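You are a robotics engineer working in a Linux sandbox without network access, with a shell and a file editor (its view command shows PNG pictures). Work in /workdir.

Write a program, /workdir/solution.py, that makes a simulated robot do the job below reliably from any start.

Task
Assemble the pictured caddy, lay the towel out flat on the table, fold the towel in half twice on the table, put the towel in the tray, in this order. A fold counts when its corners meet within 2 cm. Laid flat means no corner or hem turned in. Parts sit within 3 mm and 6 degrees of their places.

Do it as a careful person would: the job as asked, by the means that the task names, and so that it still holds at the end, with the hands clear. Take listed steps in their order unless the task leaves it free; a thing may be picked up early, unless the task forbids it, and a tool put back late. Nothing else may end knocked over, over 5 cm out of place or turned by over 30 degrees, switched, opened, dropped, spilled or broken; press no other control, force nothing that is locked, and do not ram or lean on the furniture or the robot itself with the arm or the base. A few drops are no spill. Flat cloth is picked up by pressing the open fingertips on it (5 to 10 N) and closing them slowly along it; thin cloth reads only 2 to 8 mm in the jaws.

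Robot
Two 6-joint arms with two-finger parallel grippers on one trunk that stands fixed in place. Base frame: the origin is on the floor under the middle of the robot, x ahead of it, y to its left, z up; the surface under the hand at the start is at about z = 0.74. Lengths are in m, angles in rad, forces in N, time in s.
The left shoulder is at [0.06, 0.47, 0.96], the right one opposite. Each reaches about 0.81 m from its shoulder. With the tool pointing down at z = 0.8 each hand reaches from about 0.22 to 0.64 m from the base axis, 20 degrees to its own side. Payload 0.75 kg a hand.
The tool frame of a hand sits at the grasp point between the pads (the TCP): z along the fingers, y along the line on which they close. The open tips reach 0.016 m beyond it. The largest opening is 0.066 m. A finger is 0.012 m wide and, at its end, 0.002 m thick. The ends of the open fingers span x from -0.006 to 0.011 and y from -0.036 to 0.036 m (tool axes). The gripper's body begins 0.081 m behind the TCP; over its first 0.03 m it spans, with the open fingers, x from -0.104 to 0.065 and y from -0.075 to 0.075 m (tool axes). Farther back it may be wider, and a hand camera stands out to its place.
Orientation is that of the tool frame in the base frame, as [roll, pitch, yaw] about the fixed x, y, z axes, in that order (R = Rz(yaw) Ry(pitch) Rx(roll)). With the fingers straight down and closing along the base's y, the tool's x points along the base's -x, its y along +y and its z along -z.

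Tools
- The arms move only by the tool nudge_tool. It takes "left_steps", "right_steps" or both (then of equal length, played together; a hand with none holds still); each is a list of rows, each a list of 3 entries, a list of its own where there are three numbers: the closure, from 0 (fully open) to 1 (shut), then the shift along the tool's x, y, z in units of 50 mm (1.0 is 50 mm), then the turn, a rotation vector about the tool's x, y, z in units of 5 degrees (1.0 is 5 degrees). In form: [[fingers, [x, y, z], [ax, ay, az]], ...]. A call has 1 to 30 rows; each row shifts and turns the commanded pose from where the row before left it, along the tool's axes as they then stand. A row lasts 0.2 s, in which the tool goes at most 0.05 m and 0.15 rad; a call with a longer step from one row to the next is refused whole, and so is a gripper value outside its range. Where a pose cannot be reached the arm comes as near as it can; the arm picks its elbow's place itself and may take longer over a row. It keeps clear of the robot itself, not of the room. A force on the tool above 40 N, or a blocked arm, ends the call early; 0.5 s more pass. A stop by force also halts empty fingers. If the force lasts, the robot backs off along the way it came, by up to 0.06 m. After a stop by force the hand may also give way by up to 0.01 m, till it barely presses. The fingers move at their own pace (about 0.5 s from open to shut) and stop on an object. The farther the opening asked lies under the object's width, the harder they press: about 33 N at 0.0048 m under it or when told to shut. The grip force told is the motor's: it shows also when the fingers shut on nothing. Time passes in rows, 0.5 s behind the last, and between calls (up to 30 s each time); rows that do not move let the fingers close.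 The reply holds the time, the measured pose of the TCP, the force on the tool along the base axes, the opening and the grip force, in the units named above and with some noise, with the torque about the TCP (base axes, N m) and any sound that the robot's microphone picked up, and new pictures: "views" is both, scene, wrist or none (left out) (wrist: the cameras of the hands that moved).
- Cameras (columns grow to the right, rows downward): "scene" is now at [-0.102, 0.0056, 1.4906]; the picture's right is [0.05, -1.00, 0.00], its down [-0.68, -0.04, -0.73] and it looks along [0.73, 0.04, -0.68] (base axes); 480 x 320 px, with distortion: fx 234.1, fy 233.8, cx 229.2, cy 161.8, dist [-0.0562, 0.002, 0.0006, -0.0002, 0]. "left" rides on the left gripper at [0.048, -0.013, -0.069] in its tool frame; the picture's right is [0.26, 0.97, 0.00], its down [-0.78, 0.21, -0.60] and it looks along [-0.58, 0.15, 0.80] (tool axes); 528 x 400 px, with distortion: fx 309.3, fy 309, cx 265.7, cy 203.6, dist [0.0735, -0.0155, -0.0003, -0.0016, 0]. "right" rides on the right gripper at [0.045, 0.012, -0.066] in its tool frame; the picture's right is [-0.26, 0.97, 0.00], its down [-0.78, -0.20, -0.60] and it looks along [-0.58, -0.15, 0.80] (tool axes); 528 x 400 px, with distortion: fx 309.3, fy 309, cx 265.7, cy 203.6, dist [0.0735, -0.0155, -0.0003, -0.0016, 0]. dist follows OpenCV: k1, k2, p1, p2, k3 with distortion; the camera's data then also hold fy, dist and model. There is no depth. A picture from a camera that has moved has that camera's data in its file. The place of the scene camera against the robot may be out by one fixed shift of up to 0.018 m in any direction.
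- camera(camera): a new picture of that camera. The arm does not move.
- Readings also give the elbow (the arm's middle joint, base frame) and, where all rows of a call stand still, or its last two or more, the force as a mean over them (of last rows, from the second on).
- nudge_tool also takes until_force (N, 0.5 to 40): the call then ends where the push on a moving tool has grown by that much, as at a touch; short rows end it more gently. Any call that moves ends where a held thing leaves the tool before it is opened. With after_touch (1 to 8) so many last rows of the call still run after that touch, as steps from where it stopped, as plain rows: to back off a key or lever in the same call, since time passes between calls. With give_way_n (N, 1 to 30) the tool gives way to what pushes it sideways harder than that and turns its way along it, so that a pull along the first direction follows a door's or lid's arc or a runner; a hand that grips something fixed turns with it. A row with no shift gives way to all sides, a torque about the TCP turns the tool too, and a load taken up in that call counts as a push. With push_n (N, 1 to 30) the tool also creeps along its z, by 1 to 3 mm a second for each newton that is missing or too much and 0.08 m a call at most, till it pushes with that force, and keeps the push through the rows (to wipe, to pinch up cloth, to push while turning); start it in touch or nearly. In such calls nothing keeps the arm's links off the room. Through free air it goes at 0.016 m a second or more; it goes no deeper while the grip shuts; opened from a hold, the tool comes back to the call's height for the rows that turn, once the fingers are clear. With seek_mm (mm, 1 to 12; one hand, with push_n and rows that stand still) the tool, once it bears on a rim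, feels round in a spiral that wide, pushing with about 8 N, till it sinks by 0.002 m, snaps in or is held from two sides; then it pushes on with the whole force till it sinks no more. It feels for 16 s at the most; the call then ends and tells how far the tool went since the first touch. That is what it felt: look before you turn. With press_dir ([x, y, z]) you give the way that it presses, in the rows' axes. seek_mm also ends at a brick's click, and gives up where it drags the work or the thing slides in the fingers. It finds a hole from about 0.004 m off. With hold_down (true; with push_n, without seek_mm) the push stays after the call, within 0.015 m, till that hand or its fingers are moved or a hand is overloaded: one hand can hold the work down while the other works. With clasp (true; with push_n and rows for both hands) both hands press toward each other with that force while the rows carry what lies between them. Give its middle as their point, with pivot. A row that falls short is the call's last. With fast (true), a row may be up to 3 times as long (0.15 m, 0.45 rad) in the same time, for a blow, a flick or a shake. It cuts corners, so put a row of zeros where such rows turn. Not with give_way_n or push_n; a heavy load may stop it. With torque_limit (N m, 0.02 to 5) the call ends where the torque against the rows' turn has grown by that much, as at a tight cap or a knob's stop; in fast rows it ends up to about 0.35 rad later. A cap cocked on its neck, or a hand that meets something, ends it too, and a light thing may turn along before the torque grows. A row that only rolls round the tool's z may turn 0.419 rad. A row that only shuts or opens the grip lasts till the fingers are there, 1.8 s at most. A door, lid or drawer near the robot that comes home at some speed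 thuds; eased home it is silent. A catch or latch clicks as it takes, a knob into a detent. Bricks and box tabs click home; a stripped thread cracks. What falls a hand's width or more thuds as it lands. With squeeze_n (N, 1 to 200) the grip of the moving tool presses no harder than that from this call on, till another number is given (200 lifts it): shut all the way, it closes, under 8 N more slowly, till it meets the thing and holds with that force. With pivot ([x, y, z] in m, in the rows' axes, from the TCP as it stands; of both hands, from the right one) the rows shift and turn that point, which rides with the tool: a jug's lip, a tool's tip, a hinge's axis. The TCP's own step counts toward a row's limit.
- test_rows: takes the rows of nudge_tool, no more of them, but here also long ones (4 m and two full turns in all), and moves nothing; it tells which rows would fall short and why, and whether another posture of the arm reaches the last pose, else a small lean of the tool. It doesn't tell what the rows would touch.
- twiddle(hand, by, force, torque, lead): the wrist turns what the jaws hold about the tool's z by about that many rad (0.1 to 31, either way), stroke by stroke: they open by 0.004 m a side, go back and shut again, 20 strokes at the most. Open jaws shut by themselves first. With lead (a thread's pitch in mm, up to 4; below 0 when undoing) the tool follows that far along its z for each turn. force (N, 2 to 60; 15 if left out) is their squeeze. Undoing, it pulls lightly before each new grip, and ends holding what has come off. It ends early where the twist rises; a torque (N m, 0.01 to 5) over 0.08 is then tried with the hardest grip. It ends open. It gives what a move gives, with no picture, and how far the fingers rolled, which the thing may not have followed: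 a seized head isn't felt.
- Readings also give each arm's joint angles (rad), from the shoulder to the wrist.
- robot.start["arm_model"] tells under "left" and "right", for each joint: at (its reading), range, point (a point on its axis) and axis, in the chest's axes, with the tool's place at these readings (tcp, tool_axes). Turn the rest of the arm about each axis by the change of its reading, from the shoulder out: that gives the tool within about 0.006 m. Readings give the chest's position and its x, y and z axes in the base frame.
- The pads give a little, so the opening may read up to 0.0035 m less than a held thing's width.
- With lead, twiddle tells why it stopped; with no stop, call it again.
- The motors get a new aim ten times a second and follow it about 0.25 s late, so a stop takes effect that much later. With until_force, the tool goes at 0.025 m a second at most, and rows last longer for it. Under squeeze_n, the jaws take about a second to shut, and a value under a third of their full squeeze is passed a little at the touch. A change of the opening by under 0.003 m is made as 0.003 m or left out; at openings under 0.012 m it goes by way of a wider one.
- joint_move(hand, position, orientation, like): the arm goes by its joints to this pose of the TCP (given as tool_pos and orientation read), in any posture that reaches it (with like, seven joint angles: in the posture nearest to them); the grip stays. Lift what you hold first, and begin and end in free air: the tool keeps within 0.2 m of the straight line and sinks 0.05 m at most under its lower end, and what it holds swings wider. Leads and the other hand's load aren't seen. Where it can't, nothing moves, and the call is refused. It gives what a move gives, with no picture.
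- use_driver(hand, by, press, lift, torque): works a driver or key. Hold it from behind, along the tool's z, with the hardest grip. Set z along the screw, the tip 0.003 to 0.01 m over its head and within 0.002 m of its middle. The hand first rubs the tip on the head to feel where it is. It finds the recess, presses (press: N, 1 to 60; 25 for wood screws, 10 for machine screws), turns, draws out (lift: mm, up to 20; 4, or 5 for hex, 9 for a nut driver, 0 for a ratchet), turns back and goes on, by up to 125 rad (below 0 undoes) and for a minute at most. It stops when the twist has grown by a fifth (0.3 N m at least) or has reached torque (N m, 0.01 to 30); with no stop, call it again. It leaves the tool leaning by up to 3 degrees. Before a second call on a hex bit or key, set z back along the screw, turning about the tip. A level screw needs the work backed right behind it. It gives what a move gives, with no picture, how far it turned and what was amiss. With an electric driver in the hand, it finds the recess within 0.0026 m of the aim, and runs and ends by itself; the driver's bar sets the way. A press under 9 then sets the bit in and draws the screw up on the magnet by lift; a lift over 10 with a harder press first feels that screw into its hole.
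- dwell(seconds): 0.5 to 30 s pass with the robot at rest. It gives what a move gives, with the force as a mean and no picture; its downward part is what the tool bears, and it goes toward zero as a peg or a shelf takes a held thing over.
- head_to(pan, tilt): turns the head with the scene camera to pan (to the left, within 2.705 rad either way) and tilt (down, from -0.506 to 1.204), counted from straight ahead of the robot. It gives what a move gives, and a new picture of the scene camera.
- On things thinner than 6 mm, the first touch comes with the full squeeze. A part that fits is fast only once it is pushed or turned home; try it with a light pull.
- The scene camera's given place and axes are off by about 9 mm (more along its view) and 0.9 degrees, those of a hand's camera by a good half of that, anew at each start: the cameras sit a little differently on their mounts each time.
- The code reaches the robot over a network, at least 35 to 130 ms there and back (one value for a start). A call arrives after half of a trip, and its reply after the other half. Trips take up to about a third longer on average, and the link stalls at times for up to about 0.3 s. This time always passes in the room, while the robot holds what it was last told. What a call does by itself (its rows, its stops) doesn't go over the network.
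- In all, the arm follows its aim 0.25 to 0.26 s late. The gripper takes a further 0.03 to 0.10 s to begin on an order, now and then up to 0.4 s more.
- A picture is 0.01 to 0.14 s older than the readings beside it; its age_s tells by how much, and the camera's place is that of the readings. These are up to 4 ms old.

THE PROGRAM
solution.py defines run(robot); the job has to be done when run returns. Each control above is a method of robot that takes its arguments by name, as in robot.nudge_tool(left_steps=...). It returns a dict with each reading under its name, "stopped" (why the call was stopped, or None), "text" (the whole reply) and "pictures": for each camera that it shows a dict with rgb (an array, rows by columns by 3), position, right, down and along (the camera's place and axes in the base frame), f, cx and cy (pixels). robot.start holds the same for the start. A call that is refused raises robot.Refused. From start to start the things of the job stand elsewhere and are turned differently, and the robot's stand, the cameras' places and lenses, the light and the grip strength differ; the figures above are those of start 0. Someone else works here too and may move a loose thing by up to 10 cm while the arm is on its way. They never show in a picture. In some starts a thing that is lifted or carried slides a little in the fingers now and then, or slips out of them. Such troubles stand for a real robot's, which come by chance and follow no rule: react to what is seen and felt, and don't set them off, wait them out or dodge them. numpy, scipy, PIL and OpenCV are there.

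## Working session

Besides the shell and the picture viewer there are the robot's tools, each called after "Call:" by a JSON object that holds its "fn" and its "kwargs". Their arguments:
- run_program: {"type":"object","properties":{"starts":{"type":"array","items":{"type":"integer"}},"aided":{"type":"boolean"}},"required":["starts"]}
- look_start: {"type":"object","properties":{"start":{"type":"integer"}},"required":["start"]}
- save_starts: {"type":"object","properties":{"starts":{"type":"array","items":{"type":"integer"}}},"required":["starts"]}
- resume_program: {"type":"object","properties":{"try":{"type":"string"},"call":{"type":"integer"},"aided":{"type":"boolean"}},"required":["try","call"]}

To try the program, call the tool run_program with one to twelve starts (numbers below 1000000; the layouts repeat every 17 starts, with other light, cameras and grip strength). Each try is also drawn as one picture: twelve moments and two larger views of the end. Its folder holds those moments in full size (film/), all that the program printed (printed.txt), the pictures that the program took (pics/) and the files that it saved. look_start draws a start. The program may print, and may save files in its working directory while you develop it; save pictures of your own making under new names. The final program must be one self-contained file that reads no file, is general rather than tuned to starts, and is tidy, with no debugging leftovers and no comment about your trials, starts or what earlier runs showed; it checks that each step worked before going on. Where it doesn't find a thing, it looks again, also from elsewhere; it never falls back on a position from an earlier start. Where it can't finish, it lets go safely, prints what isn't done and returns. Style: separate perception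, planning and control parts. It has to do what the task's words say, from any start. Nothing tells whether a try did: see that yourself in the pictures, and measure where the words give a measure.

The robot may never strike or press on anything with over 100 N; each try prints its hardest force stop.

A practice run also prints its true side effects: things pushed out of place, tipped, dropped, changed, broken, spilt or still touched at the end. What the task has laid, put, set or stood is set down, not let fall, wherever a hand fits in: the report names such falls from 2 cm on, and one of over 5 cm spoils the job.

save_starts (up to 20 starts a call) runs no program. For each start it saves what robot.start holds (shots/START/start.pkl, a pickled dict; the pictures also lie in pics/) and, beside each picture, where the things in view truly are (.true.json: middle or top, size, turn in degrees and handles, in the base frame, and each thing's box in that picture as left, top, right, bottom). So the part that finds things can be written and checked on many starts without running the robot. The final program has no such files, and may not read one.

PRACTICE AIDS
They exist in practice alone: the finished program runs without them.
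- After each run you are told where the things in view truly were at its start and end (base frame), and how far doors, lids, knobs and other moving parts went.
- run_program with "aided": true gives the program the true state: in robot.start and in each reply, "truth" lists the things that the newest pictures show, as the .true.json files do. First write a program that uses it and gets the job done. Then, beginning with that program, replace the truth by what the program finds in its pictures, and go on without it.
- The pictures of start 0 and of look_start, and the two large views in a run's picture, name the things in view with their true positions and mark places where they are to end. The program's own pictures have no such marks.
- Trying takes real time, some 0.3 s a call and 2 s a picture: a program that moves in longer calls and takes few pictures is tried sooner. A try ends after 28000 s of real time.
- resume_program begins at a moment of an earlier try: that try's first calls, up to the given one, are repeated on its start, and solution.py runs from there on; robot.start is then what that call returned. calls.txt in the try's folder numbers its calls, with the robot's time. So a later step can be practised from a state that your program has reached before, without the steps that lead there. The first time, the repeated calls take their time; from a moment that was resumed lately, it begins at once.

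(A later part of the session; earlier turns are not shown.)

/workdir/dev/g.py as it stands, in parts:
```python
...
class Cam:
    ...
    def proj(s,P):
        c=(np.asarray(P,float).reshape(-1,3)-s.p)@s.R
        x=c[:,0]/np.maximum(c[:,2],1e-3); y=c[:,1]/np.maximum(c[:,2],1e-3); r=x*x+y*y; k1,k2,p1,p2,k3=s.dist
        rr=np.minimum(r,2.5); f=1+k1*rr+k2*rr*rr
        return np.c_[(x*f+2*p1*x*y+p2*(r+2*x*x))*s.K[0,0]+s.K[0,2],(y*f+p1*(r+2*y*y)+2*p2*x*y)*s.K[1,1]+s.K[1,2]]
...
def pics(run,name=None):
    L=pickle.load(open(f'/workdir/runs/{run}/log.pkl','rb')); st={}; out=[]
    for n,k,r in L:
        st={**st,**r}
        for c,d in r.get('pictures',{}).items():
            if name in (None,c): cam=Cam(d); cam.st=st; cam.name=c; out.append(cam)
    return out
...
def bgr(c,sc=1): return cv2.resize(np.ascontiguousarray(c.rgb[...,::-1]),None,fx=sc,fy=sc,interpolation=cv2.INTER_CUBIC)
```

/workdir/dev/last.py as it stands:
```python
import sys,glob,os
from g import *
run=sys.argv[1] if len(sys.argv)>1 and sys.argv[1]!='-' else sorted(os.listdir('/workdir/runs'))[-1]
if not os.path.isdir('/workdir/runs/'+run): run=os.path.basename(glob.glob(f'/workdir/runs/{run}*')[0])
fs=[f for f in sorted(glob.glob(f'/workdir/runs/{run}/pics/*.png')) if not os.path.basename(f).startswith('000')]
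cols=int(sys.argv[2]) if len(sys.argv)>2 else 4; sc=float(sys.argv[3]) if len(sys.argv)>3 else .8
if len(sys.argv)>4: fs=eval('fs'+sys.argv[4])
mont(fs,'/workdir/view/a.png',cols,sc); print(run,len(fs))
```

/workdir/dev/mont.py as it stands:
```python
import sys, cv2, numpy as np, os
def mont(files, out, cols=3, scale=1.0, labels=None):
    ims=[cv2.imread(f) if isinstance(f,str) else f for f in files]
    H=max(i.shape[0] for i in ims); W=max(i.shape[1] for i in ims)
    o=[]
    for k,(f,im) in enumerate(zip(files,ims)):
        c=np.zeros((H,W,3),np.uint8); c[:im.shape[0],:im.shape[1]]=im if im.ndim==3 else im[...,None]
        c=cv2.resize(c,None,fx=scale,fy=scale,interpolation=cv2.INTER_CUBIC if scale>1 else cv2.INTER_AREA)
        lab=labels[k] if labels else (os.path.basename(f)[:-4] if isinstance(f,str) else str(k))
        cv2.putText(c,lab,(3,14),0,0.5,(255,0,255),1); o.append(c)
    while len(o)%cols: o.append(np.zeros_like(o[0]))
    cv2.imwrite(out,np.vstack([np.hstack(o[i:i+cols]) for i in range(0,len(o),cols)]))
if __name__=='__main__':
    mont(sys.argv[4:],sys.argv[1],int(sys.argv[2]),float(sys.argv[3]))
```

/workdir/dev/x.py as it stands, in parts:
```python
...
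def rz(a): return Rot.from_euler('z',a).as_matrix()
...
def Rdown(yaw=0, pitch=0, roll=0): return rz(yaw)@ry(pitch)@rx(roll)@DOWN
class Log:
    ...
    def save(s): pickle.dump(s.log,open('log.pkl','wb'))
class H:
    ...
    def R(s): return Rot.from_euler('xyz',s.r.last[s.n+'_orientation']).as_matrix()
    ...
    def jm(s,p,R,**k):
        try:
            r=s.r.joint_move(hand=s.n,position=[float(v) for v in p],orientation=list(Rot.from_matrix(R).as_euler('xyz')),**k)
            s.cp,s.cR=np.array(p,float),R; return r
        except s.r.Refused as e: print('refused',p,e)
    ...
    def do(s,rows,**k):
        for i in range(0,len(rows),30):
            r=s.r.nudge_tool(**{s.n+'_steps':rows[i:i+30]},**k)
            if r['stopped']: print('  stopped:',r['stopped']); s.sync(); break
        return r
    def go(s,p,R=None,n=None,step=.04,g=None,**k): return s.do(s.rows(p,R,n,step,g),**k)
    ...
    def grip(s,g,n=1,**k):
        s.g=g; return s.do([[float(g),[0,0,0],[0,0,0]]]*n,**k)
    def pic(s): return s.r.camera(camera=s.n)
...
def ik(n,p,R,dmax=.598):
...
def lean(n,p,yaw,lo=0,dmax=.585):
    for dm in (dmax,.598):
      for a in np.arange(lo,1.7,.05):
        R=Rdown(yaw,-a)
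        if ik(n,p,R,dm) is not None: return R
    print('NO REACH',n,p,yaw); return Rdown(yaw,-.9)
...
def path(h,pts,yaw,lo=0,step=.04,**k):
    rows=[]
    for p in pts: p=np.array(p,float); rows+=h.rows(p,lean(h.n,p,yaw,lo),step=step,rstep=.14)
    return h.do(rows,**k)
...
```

View /workdir/view/a.png

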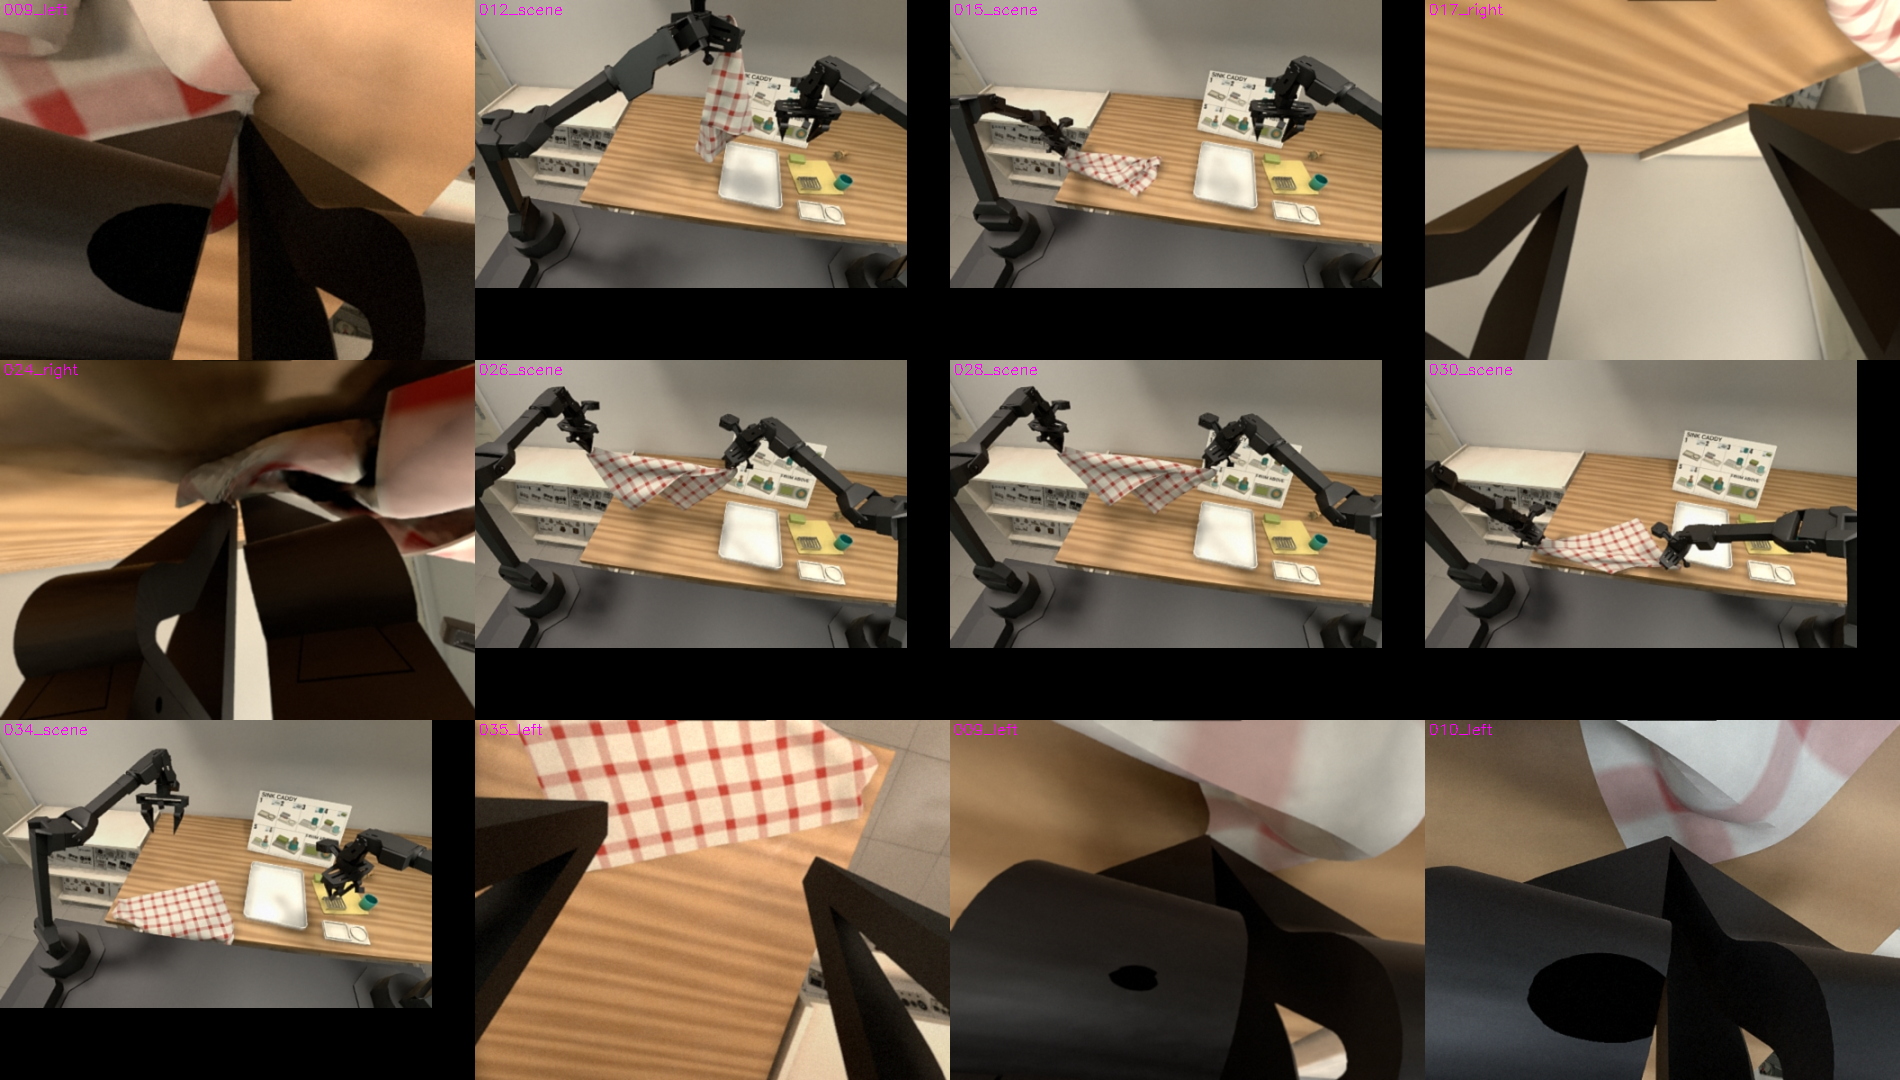

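```bash
cd /workdir
cat > dev/fit0.py <<'EOF'
from g import *
from scipy.optimize import least_squares
from scipy.ndimage import map_coordinates
def seg(a,b,n):
    a=np.array(a,float);b=np.array(b,float);t=(np.arange(n)+1)/(n+1)
    return a+t[:,None]*(b-a),np.tile((b-a)/np.linalg.norm(b-a),(n,1))
def rect(x0,x1,y0,y1,z,nx,ny,m=0):
    return [seg([x0+m,y0,z],[x1-m,y0,z],nx),seg([x0+m,y1,z],[x1-m,y1,z],nx),seg([x0,y0+m,z],[x0,y1-m,z],ny),seg([x1,y0+m,z],[x1,y1-m,z],ny)]
def circ(cx,r,z,n):
    a=np.arange(n)*2*np.pi/n
    return [(np.c_[cx+r*np.cos(a),r*np.sin(a),np.full(n,z)],np.c_[-np.sin(a),np.cos(a),0*a])]
def cat(L): return np.vstack([l[0] for l in L]),np.vstack([l[1] for l in L])
def inbox(P,x0,x1,y,z0,z1): return (P[...,0]>x0)&(P[...,0]<x1)&(abs(P[...,1])<y)&(P[...,2]>z0)&(P[...,2]<z1)
def caddy(s):
    L,W,hp,fx0,fx1,fy,t,cx,ro,ri,h=s
    E=cat(rect(-L,L,-W,W,0,16,8,.003)+rect(-L,L,-W,W,hp,16,8,.003)+rect(fx0,fx1,-fy,fy,h,10,8)+rect(fx0+t,fx1-t,-fy+t,fy-t,h,10,8)+circ(cx,ro,h,24)+circ(cx,ri,h,24))
    def ins(P):
        r=np.hypot(P[...,0]-cx,P[...,1])
        return inbox(P,-L,L,W,0,hp)|(inbox(P,fx0,fx1,fy,0,h)&~inbox(P,fx0+t,fx1-t,fy-t,0,1))|((r<ro)&(r>ri)&(P[...,2]<h))
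    return E,ins
def box(a,b,h,m=.004,n=8): return cat(rect(-a,a,-b,b,0,n,n,m)+rect(-a,a,-b,b,h,n,n,m)),lambda P:inbox(P,-a,a,b,0,h)
def cup(): return cat(circ(0,.026,.05,24)+circ(0,.026,0,24)),lambda P:(np.hypot(P[...,0],P[...,1])<.026)&(P[...,2]<.05)
def grid(): return cat(rect(-.04,.04,-.028,.028,.02,10,8)),lambda P:inbox(P,-.04,.04,.028,0,.02)
def feat(rgb):
    f=cv2.cvtColor(rgb.astype(np.float32)/255,cv2.COLOR_RGB2Lab)*np.array([1,1.5,1.5],np.float32)
    return cv2.GaussianBlur(f,(0,0),.8)
def search(F,uv,nrm,rng):
    s=np.arange(-rng-1,rng+1.01,.5); tg=np.c_[-nrm[:,1],nrm[:,0]]
    pr=0
    for k in (-2,0,2):
        q=(uv+k*tg)[:,None]+s[None,:,None]*nrm[:,None]
        pr=pr+cv2.remap(F,q[...,0].astype(np.float32),q[...,1].astype(np.float32),cv2.INTER_LINEAR,borderMode=cv2.BORDER_REPLICATE)/3
    gm=np.linalg.norm(pr[:,2:]-pr[:,:-2],axis=2); s=s[1:-1]
    pk=(gm[:,1:-1]>gm[:,:-2])&(gm[:,1:-1]>=gm[:,2:])
    sc=np.where(pk,np.sqrt(gm[:,1:-1])*np.exp(-.5*(s[1:-1]/rng*1.3)**2),0); i=sc.argmax(1)+1; k=np.arange(len(uv))
    a,b,c=gm[k,i-1],gm[k,i],gm[k,i+1]
    return s[i]+.25*(a-c)/np.minimum(a-2*b+c,-1e-6),np.where(sc.max(1)>0,b,0)
def moved(c0,x):
    c=Cam(c0.d); c.R=c0.R@Rot.from_rotvec(x[:3]).as_matrix(); c.p=c0.p+c0.R@x[3:6]; return c
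def world(objs):
    P=[];T=[]
    for (E,ins),p,yaw in objs: P.append(E[0]@rz(yaw).T+p); T.append(E[1]@rz(yaw).T)
    return np.vstack(P),np.vstack(T)
def visible(objs,P,c,mask):
    d=c.p-P; d/=np.linalg.norm(d,axis=1)[:,None]
    Q=P[:,None]+d[:,None]*np.arange(.001,.07,.0015)[None,:,None]; ok=((P-c.p)@c.R)[:,2]>.04
    for (E,ins),p,yaw in objs: ok&=~ins((Q-p)@rz(yaw)).any(1)
    uv=c.proj(P); ok&=(uv[:,0]>6)&(uv[:,0]<521)&(uv[:,1]>6)&(uv[:,1]<393)
    i=np.clip(uv.round().astype(int),0,[527,399]); return ok&(mask[i[:,1],i[:,0]]==0)
def corr(objs,c,F,mask,rng):
    P,T=world(objs); idx=np.flatnonzero(visible(objs,P,c,mask)); uv=c.proj(P[idx]); t=c.proj(P[idx]+T[idx]*1e-3)-uv
    t/=np.linalg.norm(t,axis=1)[:,None]; n=np.c_[-t[:,1],t[:,0]]
    s,g=search(F,uv,n,rng); k=g>1.5
    return idx[k],(uv+s[:,None]*n)[k],n[k],np.minimum(g[k]/6,1)
def fitcam(objs,c0,F,mask,x,rngs):
    P,T=world(objs)
    for rng in rngs:
        idx,q,n,w=corr(objs,moved(c0,x),F,mask,rng)
        f=lambda x:np.r_[w*((moved(c0,x).proj(P[idx])-q)*n).sum(1),x[:3]/.05,x[3:]/.01]
        r=least_squares(f,x,loss='cauchy',f_scale=max(rng/5,.5),x_scale=[.01]*3+[.002]*3); x=r.x
    return x,(np.abs(r.fun[:-6]/w)<1).mean(),(idx,q,n,w)
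if __name__=='__main__':
  import sys
  shape=np.array([.082,.038,.013,-.081,.013,.035,.004,.048,.031,.0275,.022]); out={}
  for run in ('003_start0','004_start5'):
    Pc=pics(run,'right'); T={t['name']:t for c in Pc for t in c.st['truth']}
    mask=cv2.dilate((np.percentile([c.rgb.max(2) for c in Pc],80,axis=0)<75).astype(np.uint8),np.ones((11,11)))
    def pose(n): t=T[n]; return np.r_[t['centre'][:2],t['foot_top_z'][0]],np.radians(t['yaw'])
    objs=[(caddy(shape),*pose('sink caddy')),(box(.095,.09,.008,.015,12),*pose('yellow soap board')),(cup(),*pose('brush cup')),(grid(),*pose('soap grid')),(box(.0335,.0215,.0235),*pose('olive soap')),
      ((cat(rect(-.12,.12,-.155,.155,.028,12,12,.04)),lambda P:inbox(P,-.11,.11,.145,0,.027)),*pose('tray'))]
    tb=T['table']['top']; objs.append(((cat([seg([-.39,-.5,0],[-.39,.5,0],60)]),lambda P:P[...,2]<-1),np.array(tb),0))
    res=[]; ims=[]; x=np.zeros(6)
    for c in Pc[:29]:
        F=feat(c.rgb); best=None
        for x0 in [np.zeros(6),x]+[np.r_[a,b,0,0,0,-.005] for a in(-.04,.04) for b in (-.04,.04)]:
            try: o=fitcam(objs,c,F,mask,x0,[16,12,8,5,3,3])
            except Exception as e: continue
            sc=o[1]*len(o[2][0])
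            if best is None or sc>best[0]: best=(sc,o)
        x,inl,cr=best[1]; res.append((c,x,inl,cr))
        print(np.degrees(x[:3]).round(2),(x[3:]*1000).round(1),round(inl,2),len(cr[0]),np.round(c.st['right_joint angles'],2))
        im=bgr(c); cm=moved(c,x); P,_=world(objs)
        for u in cm.proj(P[visible(objs,P,cm,mask)]): cv2.circle(im,tuple(np.round(u*16).astype(int)),14,(0,0,255),-1,cv2.LINE_AA,4)
        ims.append(im)
    mont(ims[1:13],f'../view/{run}.png',4,.9)
    pickle.dump(([(c,x,inl,cr) for c,x,inl,cr in res],T,mask),open(f'cal_{run}.pkl','wb'))
EOF
cd dev; time python3 fit0.py
```

```text
[-1.17 -2.15 -2.36] [  2.5   8.1 -14.9] 0.72 333 [0.69 0.06 0.   1.41 0.   1.68 0.69]
[ 0.53 -0.39 -3.82] [ -1.4   7.8 -17.6] 0.7 281 [ 0.16 -0.17  0.    2.49  0.    0.83  0.16]
[ 1.03 -1.54 -3.46] [ -3.3  10.9 -19.9] 0.61 224 [0.11 0.2  0.   2.   0.04 1.4  0.09]
[ 0.08 -1.22 -3.31] [ -3.6   9.7 -17.7] 0.74 315 [ 0.27 -0.51  0.    2.41  0.    1.25  0.26]
[ 2.71  2.67 -1.5 ] [ -6.4   9.3 -20.5] 0.67 216 [-0.06 -0.12  0.    2.42  0.    0.84 -1.63]
[ 1.16  0.94 -2.36] [-11.9   3.2 -24.7] 0.71 210 [ 0.47 -0.04  0.    2.32 -0.43  1.13 -0.86]
[ 3.12  2.22 -0.69] [ -4.7   9.2 -21.1] 0.71 256 [-0.23 -0.29  0.    2.27 -0.    1.2  -1.8 ]
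[-1.46  4.79  0.18] [-11.1   5.8  -5.4] 0.63 151 [ 0.23 -0.02  0.    2.3  -0.    0.86  1.8 ]
[ 1.32  9.67 -1.06] [-40.5  15.4  -4.9] 0.64 158 [-0.27 -0.02  0.    2.3   0.49  1.06  1.01]
[-4.23  0.21 -1.85] [  6.7  -3.4 -19.4] 0.67 255 [ 0.35 -0.09  0.    2.08  0.01  1.19  1.92]
[ 2.49  0.58 -3.31] [ -3.1   9.3 -19.7] 0.67 252 [ 0.03 -0.17  0.    2.49 -0.    0.84 -0.76]
[ 2.02 -0.91 -3.1 ] [ -5.5  11.3 -21.8] 0.74 213 [ 0.32  0.13  0.    2.1  -0.2   1.33 -0.39]
[ 3.09 -0.54 -2.73] [ -1.3  10.5 -21.6] 0.8 313 [-0.08 -0.49  0.    2.4  -0.    1.25 -0.88]
[-0.81  0.53 -3.64] [ -2.8   9.3 -16. ] 0.65 217 [ 0.24 -0.11  0.    2.42  0.    0.85  1.03]
[ 0.2  -2.61 -3.33] [  3.5  10.  -18.2] 0.74 200 [-0.1   0.14  0.    2.08  0.29  1.29  0.56]
[-1.61  0.03 -2.71] [ -1.7  11.4 -15.4] 0.65 273 [ 0.42 -0.3   0.    2.26  0.01  1.2   1.22]
[ 2.36  4.34 -1.17] [ -6.9  10.1 -17.4] 0.63 178 [-0.02 -0.01  0.    2.29  0.    0.86 -2.52]
[ 0.96  2.5  -2.06] [ -8.3  -0.3 -23.8] 0.63 188 [ 0.41 -0.32  0.    2.6  -0.59  0.74 -1.67]
[0.81 3.95 0.08] [ -6.4   5.5 -21.2] 0.62 244 [-0.13 -0.08  0.    2.04 -0.01  1.19 -2.63]
[ 0.21 -0.81 -3.96] [  1.2   5.6 -17.3] 0.81 130 [0.13 0.25 0.   2.03 0.   0.89 0.12]
[ 2.74  1.7  -2.44] [ -2.7   8.6 -18.4] 0.75 125 [ 0.04  0.29  0.    1.97 -0.    0.9  -1.53]
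[-2.02  2.05 -1.97] [ -4.1   2.6 -18.1] 0.62 163 [0.16 0.35 0.   1.88 0.   0.93 1.73]
[ 1.25 -0.43 -3.82] [ -0.2   7.2 -17.6] 0.81 68 [-0.23  0.3   0.    1.92  0.    0.95 -0.23]
[ 2.47  2.36 -1.51] [ -3.8   8.2 -18.3] 0.86 183 [-0.3   0.34  0.    1.82 -0.    1.   -1.88]
[-2.03  0.58 -3.08] [  0.    3.2 -17. ] 0.9 83 [-0.17  0.35  0.    1.8  -0.    1.    1.4 ]
[-3.51 -0.41 -2.48] [ -2.3  -6.4 -21.5] 0.66 53 [0.14 0.61 0.   1.41 0.   1.14 0.14]
[ 1.06  0.98 -2.65] [ -0.6   3.2 -20. ] 0.84 73 [ 0.07  0.66  0.    1.33  0.    1.17 -1.5 ]
[-3.31  1.9  -1.79] [ -5.   -0.9 -17.6] 0.66 127 [0.16 0.74 0.   1.17 0.   1.24 1.72]Traceback (most recent call last):
  File "/workdir/dev/fit0.py", line 80, in <module>
    x,inl,cr=best[1]; res.append((c,x,inl,cr))
             ~~~~^^^
TypeError: 'NoneType' object is not subscriptable

real	0m13.783s
user	0m13.801s
sys	0m0.127s
```

```bash
cd /workdir/dev; cat > fit1.py <<'EOF'
from fit0 import *
from scipy.sparse import lil_matrix
shape0=np.array([.082,.038,.013,-.081,.013,.035,.004,.048,.031,.0275,.022])
names=['sink caddy','yellow soap board','brush cup','soap grid','olive soap']
def mk(T,sh,dp):
    def pose(i): t=T[names[i]]; return np.r_[np.array(t['centre'][:2])+dp[i,:2],t['foot_top_z'][0]],np.radians(t['yaw'])+dp[i,2]
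    o=[(caddy(sh[:11]),*pose(0)),(box(.095,.09,.008,.015,12),*pose(1)),(cup(),*pose(2)),(grid(),*pose(3)),(box(*sh[11:14]),*pose(4))]
    o.append(((cat([seg([-.39,-.5,0],[-.39,.5,0],60)]),lambda P:P[...,2]<-1),np.array(T['table']['top']),0))
    return o
import sys
run=sys.argv[1]
Pc=pics(run,'right'); T={t['name']:t for c in Pc for t in c.st['truth']}
mask=cv2.dilate((np.percentile([c.rgb.max(2) for c in Pc],80,axis=0)<75).astype(np.uint8),np.ones((11,11)))
Pc=Pc[:25] if run.startswith('003') else Pc[:12]
sh=np.r_[shape0,.0335,.0215,.0235]; dp=np.zeros((5,3)); objs=mk(T,sh,dp)
Fs=[feat(c.rgb) for c in Pc]; X=[]
for c,F in zip(Pc,Fs):
    best=None
    for x0 in [np.r_[a,b,0,0,0,z] for a in(-.04,0,.04) for b in (-.04,0,.04) for z in (-.015,0)]:
        try: o=fitcam(objs,c,F,mask,x0,[14,9,5,3])
        except Exception as e: continue
        sc=o[1]*len(o[2][0])
        if best is None or sc>best[0]: best=(sc,o)
    X.append(best[1][0])
X=np.array(X); fs=0.
def cam(c,x,fs): m=moved(c,x); m.K=m.K.copy(); m.K[0,0]*=1+fs; m.K[1,1]*=1+fs; return m
for it,rng in enumerate([6,4,3,3,2]):
    objs=mk(T,sh,dp); C=[corr(objs,cam(c,x,fs),F,mask,rng) for c,x,F in zip(Pc,X,Fs)]
    s0=np.r_[shape0,.0335,.0215,.0235]
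    def f(v):
        sh=v[:14]; dp=v[14:29].reshape(5,3); P,_=world(mk(T,sh,dp)); X=v[30:].reshape(-1,6)
        return np.concatenate([w*((cam(c,x,v[29]).proj(P[i])-q)*n).sum(1) for c,x,(i,q,n,w) in zip(Pc,X,C)]+[(sh-s0)/.003*.3,(dp/[.0003,.0003,.005]).ravel()*.3])
    v=np.r_[sh,dp.ravel(),fs,X.ravel()]; m=len(f(v)); S=lil_matrix((m,len(v)),dtype=int); S[:,:30]=1; k=0
    for j,cc in enumerate(C): S[k:k+len(cc[0]),30+6*j:36+6*j]=1; k+=len(cc[0])
    from scipy.optimize._numdiff import approx_derivative
    for _ in range(4):
        r=f(v); J=approx_derivative(f,v,method='2-point',abs_step=1e-6,sparsity=S).toarray(); W=1/(1+(r/.6)**2); W[k:]=1
        v=v-np.linalg.solve(J.T@(J*W[:,None])+1e-3*np.eye(len(v)),J.T@(W*r))
    sh=v[:14]; dp=v[14:29].reshape(5,3); fs=v[29]; X=v[30:].reshape(-1,6)
    print((sh*1000).round(1),'f',round(fs,4),'med',np.median(abs(r)).round(3))
print((dp*[1000,1000,57.3]).round(1).tolist())
pickle.dump([(c,cam(c,x,fs)) for c,x in zip(Pc,X)],open(f'cal_{run}.pkl','wb'))
ims=[]
objs=mk(T,sh,dp);P,_=world(objs)
for c,x in list(zip(Pc,X))[1:7]:
    im=bgr(c,2); cm=cam(c,x,fs)
    for u in cm.proj(P[visible(objs,P,cm,mask)]): cv2.circle(im,tuple(np.round((u*2+.5)*16).astype(int)),18,(0,0,255),-1,cv2.LINE_AA,4)
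    ims.append(im[:560,200:860])
mont(ims,f'../view/{run}.png',3,1)
EOF
(python3 fit1.py 003_start0 > a.txt &  python3 fit1.py 004_start5; wait; cat a.txt)
```

```text
[ 82.6  38.4  12.3 -82.4  12.3  35.3   4.9  48.5  31.3  27.4  21.8  34.5  22.8  21.8] f 0.0054 med 0.584
[ 82.8  38.4  12.2 -82.7  12.1  35.3   5.3  48.4  31.4  27.2  21.6  35.3  23.4  21. ] f 0.0073 med 0.444
[ 82.8  38.4  12.2 -82.8  12.1  35.3   5.3  48.4  31.4  27.1  21.5  35.4  23.7  20.8] f 0.0075 med 0.407
[ 82.7  38.4  12.1 -82.7  12.   35.3   5.3  48.3  31.4  27.1  21.4  35.3  23.7  20.9] f 0.0068 med 0.397
[ 82.8  38.5  12.2 -82.8  12.   35.3   5.3  48.4  31.4  27.1  21.5  35.3  23.8  21. ] f 0.0076 med 0.364
[[-1.0, -0.3, 0.2], [-1.0, -0.1, 0.2], [1.4, -0.8, 0.0], [-0.3, 0.6, 0.1], [1.3, 0.5, 0.2]]
[ 82.4  38.2  12.6 -81.3  12.5  35.2   5.   48.1  30.9  27.4  21.9  33.5  21.6  22.5] f 0.0039 med 0.429
[ 82.6  38.2  12.8 -81.2  12.3  35.1   5.   48.3  30.9  27.4  22.2  33.5  21.7  22.3] f 0.0042 med 0.364
[ 82.8  38.2  13.  -81.   12.4  35.1   5.   48.4  30.9  27.4  22.5  33.5  21.7  22.3] f 0.0041 med 0.336
[ 82.8  38.1  13.2 -80.9  12.4  35.    4.9  48.5  30.9  27.3  22.6  33.5  21.7  22.3] f 0.0038 med 0.332
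[ 82.8  38.1  13.4 -80.8  12.4  35.    4.9  48.6  30.9  27.3  22.8  33.5  21.7  22.2] f 0.0036 med 0.299
[[-1.3, -0.7, 0.7], [-0.2, 0.6, -0.0], [1.1, -1.3, 0.0], [-0.0, 0.1, -0.0], [1.0, 1.2, 0.1]]
```

View /workdir/view/004_start5.png

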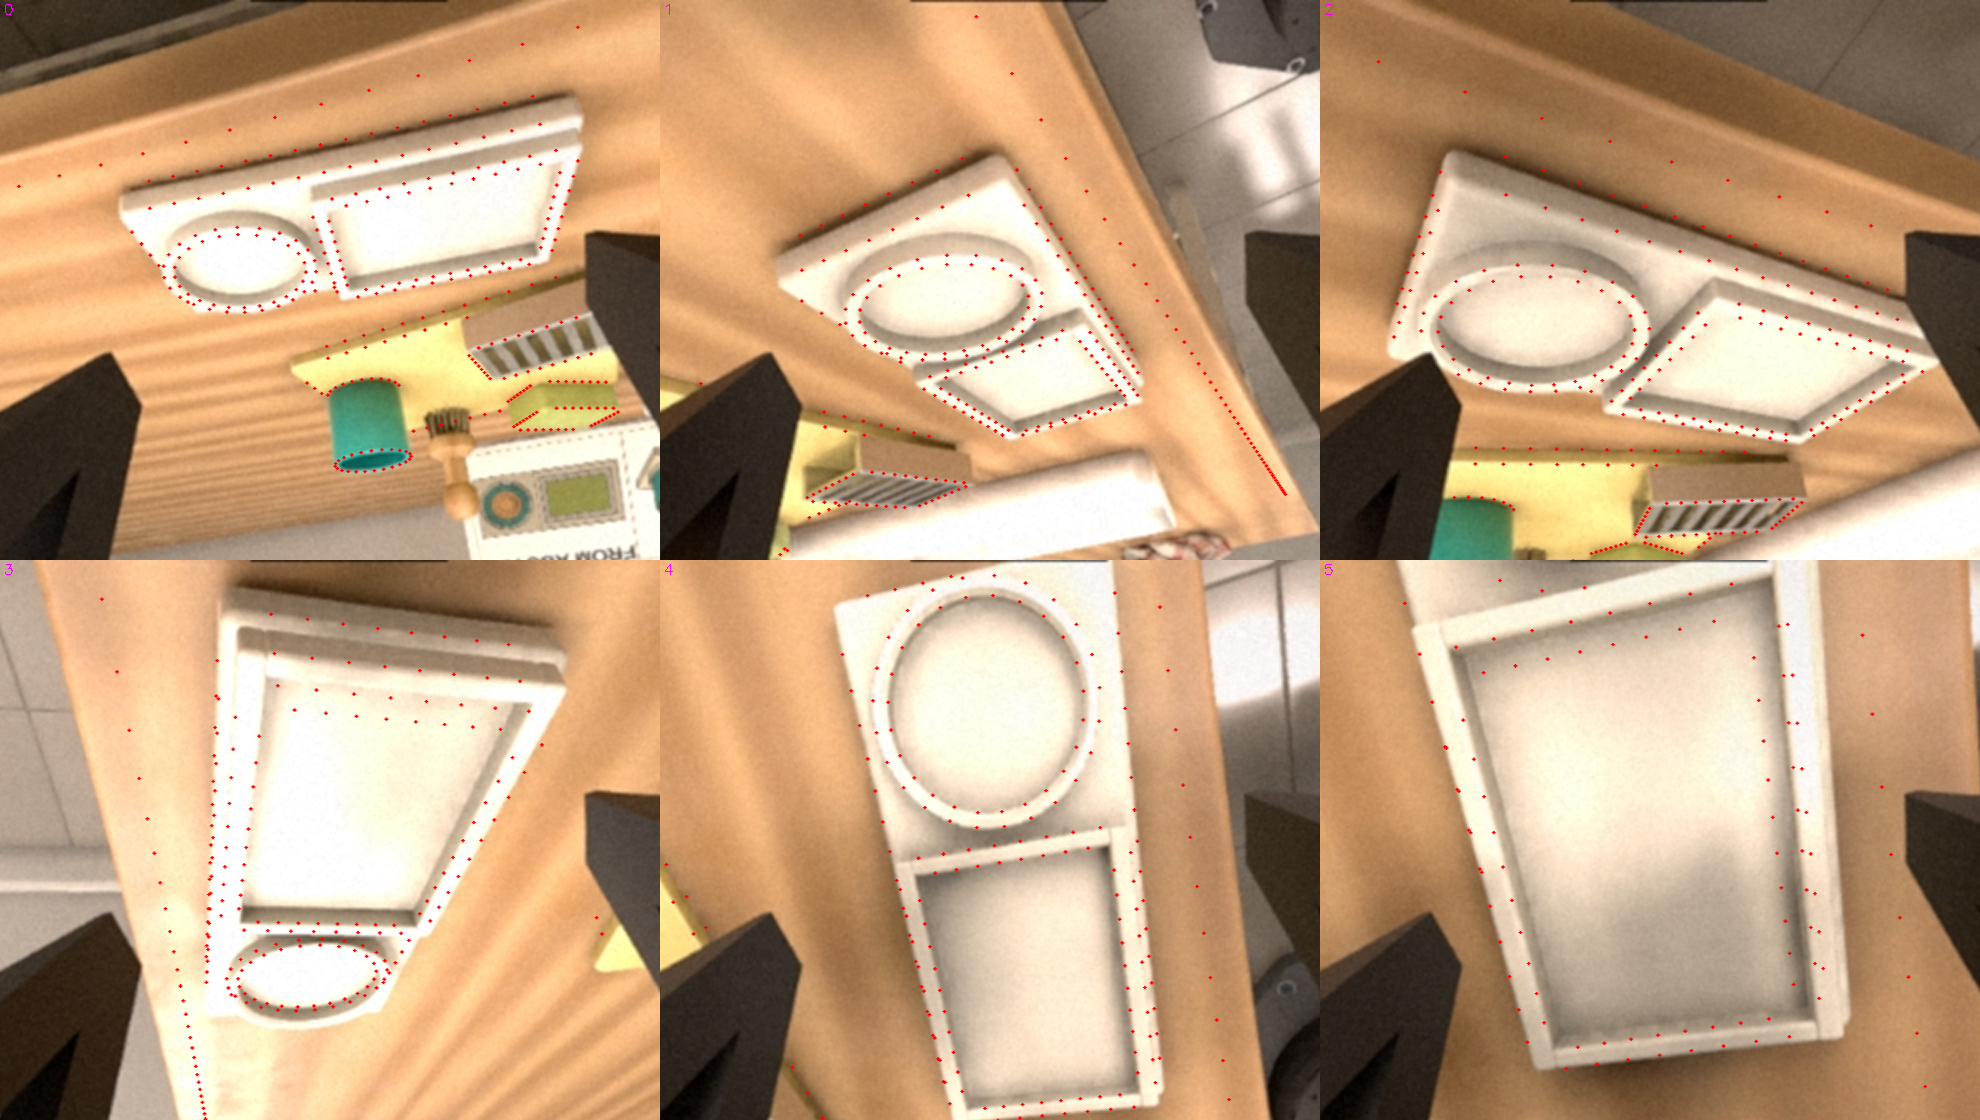

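```bash
cd /workdir/dev
cat > an1.py <<'EOF'
from fit0 import *
import sys
np.set_printoptions(precision=1,suppress=True,linewidth=200)
D=pickle.load(open(f'cal_{sys.argv[1]}.pkl','rb'))
Rt=[Rot.from_euler('xyz',c.st['right_orientation']).as_matrix() for c,_ in D]; pt=[np.array(c.st['right_tool_pos']) for c,_ in D]
q=np.array([c.st['right_joint angles'] for c,_ in D])[:,[0,1,3,4,5,6]]
def chain(q):
    R=np.eye(3);p=np.array([.06,-.47,.96]);ax=[];pts=[]
    for i,(a,l) in enumerate(zip('zyyzyz',[[0,0,0],[.06,0,.3],[0,0,.3],[0,0,0],[0,0,0],[0,0,.1997]])):
        ax.append(R[:,'xyz'.index(a)]);pts.append(p); R=R@Rot.from_euler(a,q[i]).as_matrix(); p=p+R@l
    return np.array(ax),np.array(pts),p,R
def res(v,mode):
    o=[]
    for (c,m),R,p,qq in zip(D,Rt,pt,q):
        ax,pts,pp,_=chain(qq)
        cp=R.T@(c.p-p)+v[3:6]; cR=Rot.from_rotvec(v[:3]).as_matrix()@R.T@c.R
        if mode=='joint': w=ax.T@v[6:12]; t=np.cross(ax,pp-pts).T@v[6:12]
        if mode=='base': w=v[6:9]; t=v[9:12]
        if mode=='yaw': w=rz(qq[0])@v[6:9]; t=rz(qq[0])@v[9:12]
        R2=Rot.from_rotvec(w).as_matrix()@R
        Rtrue=m.R@cR.T; ptrue=m.p-Rtrue@cp
        o.append(np.r_[np.degrees(Rot.from_matrix(Rtrue@R2.T).as_rotvec()),(ptrue-p-t)*1000])
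    return np.array(o)
for mode in ('joint','base','yaw'):
    r=least_squares(lambda v:np.r_[(res(v,mode)*[2,2,2,1,1,1]).ravel(),v*1],np.zeros(12),loss='cauchy')
    e=res(r.x,mode); print(mode,np.degrees(r.x[:3]),r.x[3:6]*1000,np.degrees(r.x[6:]) if mode=='joint' else (np.degrees(r.x[6:9]),r.x[9:]*1000),'mad',np.median(abs(e),0).round(2).tolist())
    if mode==sys.argv[2]:
        for a,b in zip(e,q): print(a,b)
EOF
python3 an1.py 003_start0 yaw;  python3 an1.py 004_start5 x
```

```text
joint [0.1 0.2 3.7] [  6.2   5.2 -19.3] [ 0.6  0.8 -1.4 -2.7  2.1 -4.6] mad [0.32, 0.19, 0.15, 1.02, 0.44, 0.79]
base [-0.2  0.1  2.1] [  6.5   2.7 -14.2] (array([-2.2,  1.4,  5.2]), array([ 1.1, -4.2,  7.8])) mad [0.59, 0.38, 0.41, 1.96, 1.1, 1.8]
yaw [0.1 0.2 0.1] [  6.9   1.4 -16. ] (array([-2. ,  1.6,  3.1]), array([ 0.1, -5. ,  5.6])) mad [0.25, 0.18, 0.41, 1.15, 1.4, 2.3]
[-0.  -0.3 -2.   0.7 -0.2  3.8] [0.7 0.1 1.4 0.  1.7 0.7]
[ 0.1 -0.1  0.4 -0.7  1.1 -0.8] [ 0.2 -0.2  2.5  0.   0.8  0.2]
[ 0.2  0.1  0.1  1.4 -0.5  1.4] [0.1 0.2 2.  0.  1.4 0.1]
[-0.3 -0.2 -0.7 -0.2 -2.4  2.1] [ 0.3 -0.5  2.4  0.   1.3  0.3]
[ 0.1  0.   0.3 -0.6  0.7 -0.7] [-0.1 -0.1  2.4  0.   0.8 -1.6]
[ 0.6  0.1 -0.3  3.3 -0.4  3.9] [ 0.5 -0.   2.3 -0.4  1.1 -0.9]
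[-0.5  0.2 -0.6 -0.2 -1.5  0.9] [-0.2 -0.3  2.3 -0.   1.2 -1.8]
[ -0.7  -6.7  -0.1 -10.9  -3.9 -11.1] [ 0.2 -0.   2.3 -0.   0.9  1.8]
[ 0.2  0.6  0.6 -0.   1.9 -3.4] [-0.3 -0.   2.3  0.5  1.1  1. ]
[ -0.1  -6.3  -1.  -18.   -0.1 -15.7] [ 0.4 -0.1  2.1  0.   1.2  1.9]
[ 0.2 -0.1  0.4 -1.1  0.4 -0.6] [ 0.  -0.2  2.5 -0.   0.8 -0.8]
[ 0.1 -0.  -0.1  2.3  0.4  3. ] [ 0.3  0.1  2.1 -0.2  1.3 -0.4]
[-0.6 -0.1 -0.6 -1.1 -1.9  1.6] [-0.1 -0.5  2.4 -0.   1.3 -0.9]
[ 0.6 -0.   0.5 -1.  -0.1  0.2] [ 0.2 -0.1  2.4  0.   0.8  1. ]
[ 0.4  0.2  0.4 -0.1 -0.4 -1. ] [-0.1  0.1  2.1  0.3  1.3  0.6]
[ 0.1  0.1 -0.5  0.6 -1.9  3. ] [ 0.4 -0.3  2.3  0.   1.2  1.2]
[  2.6  -8.1  -1.7 -15.5  -3.9  -3.4] [-0.  -0.   2.3  0.   0.9 -2.5]
[ 0.2  0.1 -0.3  3.1 -0.   2.5] [ 0.4 -0.3  2.6 -0.6  0.7 -1.7]
[ -2.2  -6.3  -1.6 -26.9   9.7   1.1] [-0.1 -0.1  2.  -0.   1.2 -2.6]
[-0.5 -0.2  0.   0.2  5.1 -2.6] [0.1 0.2 2.  0.  0.9 0.1]
[-1.   1.3  0.3  1.4  3.7  2.1] [ 0.   0.3  2.  -0.   0.9 -1.5]
[ 0.3 -0.3  0.2  0.3  3.8 -1.1] [0.2 0.3 1.9 0.  0.9 1.7]
[-0.1 -0.2  0.7  2.7  2.2 -4. ] [-0.2  0.3  1.9  0.   0.9 -0.2]
[-0.1  0.3 -0.   2.4  1.3 -2.3] [-0.3  0.3  1.8 -0.   1.  -1.9]
[ 0.3  0.6 -0.   4.   1.4 -2.9] [-0.2  0.4  1.8 -0.   1.   1.4]
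joint [ 0.5  0.4 14.9] [-4.3 11.7 -2.4] [ -0.3   0.4   0.3  -0.6  -1.5 -14.1] mad [0.37, 0.37, 0.21, 0.89, 1.31, 1.41]
base [1.3 0.7 1.8] [-0.2  2.2 -3.5] (array([-0.5,  0.4,  1.3]), array([ 1.5, -2.2, -4.5])) mad [0.8, 0.52, 0.34, 2.9, 0.99, 2.12]
yaw [0.8 0.9 1.1] [-1.1  0.9 -1.7] (array([-0.5, -0.5,  0.6]), array([ 3.3, -1.9, -2.3])) mad [0.41, 0.59, 0.33, 2.0, 1.1, 1.81]
```

```bash
cd /workdir; cat > solution.py <<'EOF'
import sys; sys.path.insert(0,'/workdir/dev')
from x import *
def run(robot):
    robot=Log(robot); t=time.time()
    try: main(robot)
    finally: robot.save()
def main(robot):
    r=H(robot,'right'); l=H(robot,'left')
    T={t['name']:t for t in robot.start['truth']}
    c=np.array(T['towel tray']['top']); ye=T['table']['top'][1]+.885
    l.jm([.36,ye-.42,.9],Rdown(0,0)); r.jm([.42,-.8,.9],Rdown(0,0))
    for g in (0,.25,.5,.75,1,0):
        robot.nudge_tool(left_steps=[[g,[0,0,0],[0,0,0]]]*2,right_steps=[[g,[0,0,0],[0,0,0]]]*2,views='wrist')
    out=[]
    for x,y,yaw,pit in ((.34,-.78,0,0),(.34,-.78,0,-.5),(.34,-.78,0,.4),(.34,-.78,1.2,-.5),(.34,-.78,-1.2,-.5),(.55,-.78,-.5,0),(.65,-.8,-.5,-.6)):
        R=Rdown(yaw,pit); p=np.array([x,y,.74])-R[:,2]*.016
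        r.jm(p+[0,0,.06],R); r.grip(1); r.go(p+[0,0,.02]); r.go(p+[0,0,-.02],n=8,until_force=7); r.pic()
        out.append((r.p+r.R[:,2]*.016)[2]-.74-abs(r.R[2,0])*.006); r.go(p+[0,0,.08])
    print(np.round(np.array(out)*1000,1))
    r.grip(0)
    c=np.array(T['sink caddy']['centre']); rng=np.random.default_rng(1)
    r.jm([.35,-.6,.95],Rdown(0))
    for i in range(22):
        for k in range(100):
            R=Rdown(rng.uniform(-2.2,2.2),rng.uniform(-.3,.55),rng.uniform(-.4,.4))
            cam=np.array([.045,.012,-.066]); al=np.array([-.42,-.12,.9]); al/=np.linalg.norm(al)
            p=c+[.03,0,0]-R@(cam+al*rng.uniform(.24,.33))
            if p[2]>.88 and ik('right',p,R) is not None: break
        if r.jm(p,R): r.pic()
EOF
sed -i "s/print('  stopped:',r\['stopped'\]); s.sync()/s.sync()/" dev/x.py
```

```text
(no output)
```

Call:
{"fn": "run_program", "kwargs": {"starts": [0,8,10,18], "aided": true}}

```text
start 0: the program ran to its end; ended at 118 s after 96 calls; force stops 0; side effects: none; picture: runs/007_start0/film.png
truly, at the start (base frame, m): sink caddy middle [0.32, -0.445, 0.751], turned -92.0 degrees; soap grid middle [0.445, -0.431, 0.758], turned -84.0 degrees; brush cup middle [0.457, -0.567, 0.773], turned 96.0 degrees; olive soap middle [0.575, -0.41, 0.76], turned -93.0 degrees; pot brush middle [0.642, -0.639, 0.756], turned 52.0 degrees; towel middle [0.507, 0.237, 0.761], its own corners [[0.552, 0.225, 0.741], [0.433, 0.115, 0.752], [0.53, 0.194, 0.797], [0.53, 0.418, 0.741]], 25% lying open; table top [0.645, -0.41, 0.74], turned 90.0 degrees; towel tray top [0.474, -0.194, 0.744], turned -96.0 degrees; tray middle [0.474, -0.194, 0.754], turned -96.0 degrees; yellow soap board middle [0.496, -0.469, 0.744], turned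 -84.0 degrees
truly, at the end (base frame, m): sink caddy middle [0.32, -0.445, 0.751], turned -92.0 degrees; soap grid middle [0.445, -0.431, 0.758], turned -84.0 degrees; brush cup middle [0.457, -0.567, 0.773], turned 96.0 degrees; olive soap middle [0.575, -0.41, 0.76], turned -93.0 degrees; pot brush middle [0.642, -0.639, 0.756], turned 52.0 degrees; towel middle [0.507, 0.237, 0.761], its own corners [[0.552, 0.225, 0.741], [0.433, 0.115, 0.752], [0.53, 0.194, 0.797], [0.53, 0.418, 0.741]], 25% lying open; table top [0.645, -0.41, 0.74], turned 90.0 degrees; towel tray top [0.474, -0.194, 0.744], turned -96.0 degrees; yellow soap board middle [0.496, -0.469, 0.744], turned -84.0 degrees; tray middle [0.474, -0.194, 0.754], turned -96.0 degrees
[-2.5  0.7 -7.4  0.1 -0.6 -2.2  2.6]

start 8: the program ran to its end; ended at 110 s after 96 calls; force stops 0; side effects: none; picture: runs/007_start8/film.png
truly, at the start (base frame, m): sink caddy middle [0.325, -0.493, 0.751], turned -61.0 degrees; soap grid middle [0.505, -0.4, 0.758], turned -91.0 degrees; brush cup middle [0.461, -0.481, 0.773], turned -91.0 degrees; olive soap middle [0.598, -0.413, 0.76], turned -176.0 degrees; pot brush middle [0.555, -0.483, 0.79], turned -91.0 degrees; towel middle [0.501, 0.326, 0.759], its own corners [[0.527, 0.235, 0.741], [0.399, 0.288, 0.774], [0.463, 0.361, 0.747], [0.683, 0.432, 0.741]], 28% lying open; table top [0.645, -0.36, 0.74], turned 90.0 degrees; towel tray top [0.476, -0.14, 0.744], turned -80.0 degrees; tray middle [0.476, -0.14, 0.754], turned -80.0 degrees; yellow soap board middle [0.509, -0.424, 0.744], turned -91.0 degrees
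truly, at the end (base frame, m): sink caddy middle [0.325, -0.493, 0.751], turned -61.0 degrees; soap grid middle [0.505, -0.4, 0.758], turned -91.0 degrees; brush cup middle [0.461, -0.481, 0.773], turned -91.0 degrees; olive soap middle [0.598, -0.413, 0.76], turned -176.0 degrees; pot brush middle [0.555, -0.483, 0.79], turned -91.0 degrees; towel middle [0.501, 0.326, 0.759], its own corners [[0.527, 0.235, 0.741], [0.399, 0.288, 0.774], [0.463, 0.361, 0.747], [0.683, 0.432, 0.741]], 28% lying open; table top [0.645, -0.36, 0.74], turned 90.0 degrees; towel tray top [0.476, -0.14, 0.744], turned -80.0 degrees; yellow soap board middle [0.509, -0.424, 0.744], turned -91.0 degrees; tray middle [0.476, -0.14, 0.754], turned -80.0 degrees
[ 1.  -2.3  2.7 -4.6  5.1 10.4  4.4]

start 10: the program ran to its end; ended at 115 s after 96 calls; force stops 0; side effects: none; picture: runs/007_start10/film.png
truly, at the start (base frame, m): sink caddy middle [0.361, -0.5, 0.751], turned -94.0 degrees; soap grid middle [0.534, -0.374, 0.758], turned -95.0 degrees; brush cup middle [0.526, -0.475, 0.773], turned -95.0 degrees; olive soap middle [0.652, -0.403, 0.76], turned -71.0 degrees; pot brush middle [0.596, -0.495, 0.79], turned 159.0 degrees; towel middle [0.462, 0.334, 0.762], its own corners [[0.503, 0.273, 0.765], [0.393, 0.239, 0.741], [0.53, 0.329, 0.795], [0.546, 0.431, 0.744]], 23% lying open; table top [0.695, -0.36, 0.74], turned 90.0 degrees; towel tray top [0.532, -0.178, 0.744], turned -91.0 degrees; tray middle [0.532, -0.178, 0.754], turned -91.0 degrees; yellow soap board middle [0.577, -0.421, 0.744], turned -95.0 degrees
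truly, at the end (base frame, m): sink caddy middle [0.361, -0.5, 0.751], turned -94.0 degrees; soap grid middle [0.534, -0.374, 0.758], turned -95.0 degrees; brush cup middle [0.526, -0.475, 0.773], turned -95.0 degrees; olive soap middle [0.652, -0.403, 0.76], turned -71.0 degrees; pot brush middle [0.596, -0.495, 0.79], turned 159.0 degrees; towel middle [0.462, 0.334, 0.762], its own corners [[0.503, 0.273, 0.765], [0.393, 0.239, 0.741], [0.53, 0.329, 0.795], [0.546, 0.431, 0.744]], 23% lying open; table top [0.695, -0.36, 0.74], turned 90.0 degrees; towel tray top [0.532, -0.178, 0.744], turned -91.0 degrees; yellow soap board middle [0.577, -0.421, 0.744], turned -95.0 degrees; tray middle [0.532, -0.178, 0.754], turned -91.0 degrees
[-0.3  0.9 -2.4  0.3  2.5 -0.3  3.7]

start 18: the program ran to its end; ended at 106 s after 96 calls; force stops 0; side effects: none; picture: runs/007_start18/film.png
truly, at the start (base frame, m): sink caddy middle [0.382, -0.482, 0.751], turned 73.0 degrees; soap grid middle [0.548, -0.432, 0.758], turned -6.0 degrees; brush cup middle [0.506, -0.5, 0.773], turned -93.0 degrees; olive soap middle [0.642, -0.377, 0.76], turned 99.0 degrees; pot brush middle [0.578, -0.516, 0.79], turned 177.0 degrees; towel middle [0.515, 0.301, 0.762], its own corners [[0.542, 0.238, 0.745], [0.424, 0.237, 0.741], [0.56, 0.283, 0.781], [0.676, 0.394, 0.741]], 25% lying open; table top [0.695, -0.36, 0.74], turned 90.0 degrees; towel tray top [0.542, -0.145, 0.744], turned -77.0 degrees; tray middle [0.542, -0.145, 0.754], turned -77.0 degrees
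truly, at the end (base frame, m): sink caddy middle [0.382, -0.482, 0.751], turned 73.0 degrees; soap grid middle [0.548, -0.432, 0.758], turned -6.0 degrees; brush cup middle [0.506, -0.5, 0.773], turned -93.0 degrees; olive soap middle [0.642, -0.377, 0.76], turned 99.0 degrees; pot brush middle [0.578, -0.516, 0.79], turned 177.0 degrees; towel middle [0.515, 0.301, 0.762], its own corners [[0.542, 0.238, 0.745], [0.424, 0.237, 0.741], [0.56, 0.283, 0.781], [0.676, 0.394, 0.741]], 25% lying open; table top [0.695, -0.36, 0.74], turned 90.0 degrees; towel tray top [0.542, -0.145, 0.744], turned -77.0 degrees; yellow soap board middle [0.556, -0.445, 0.744], turned -93.0 degrees; tray middle [0.542, -0.145, 0.754], turned -77.0 degrees
[2.9 1.9 1.5 0.6 6.2 2.4 7.1]
```

```bash
cd /workdir/dev; python3 last.py 007_start8 4 .9 "[:12]"
```

```text
007_start8 12
```

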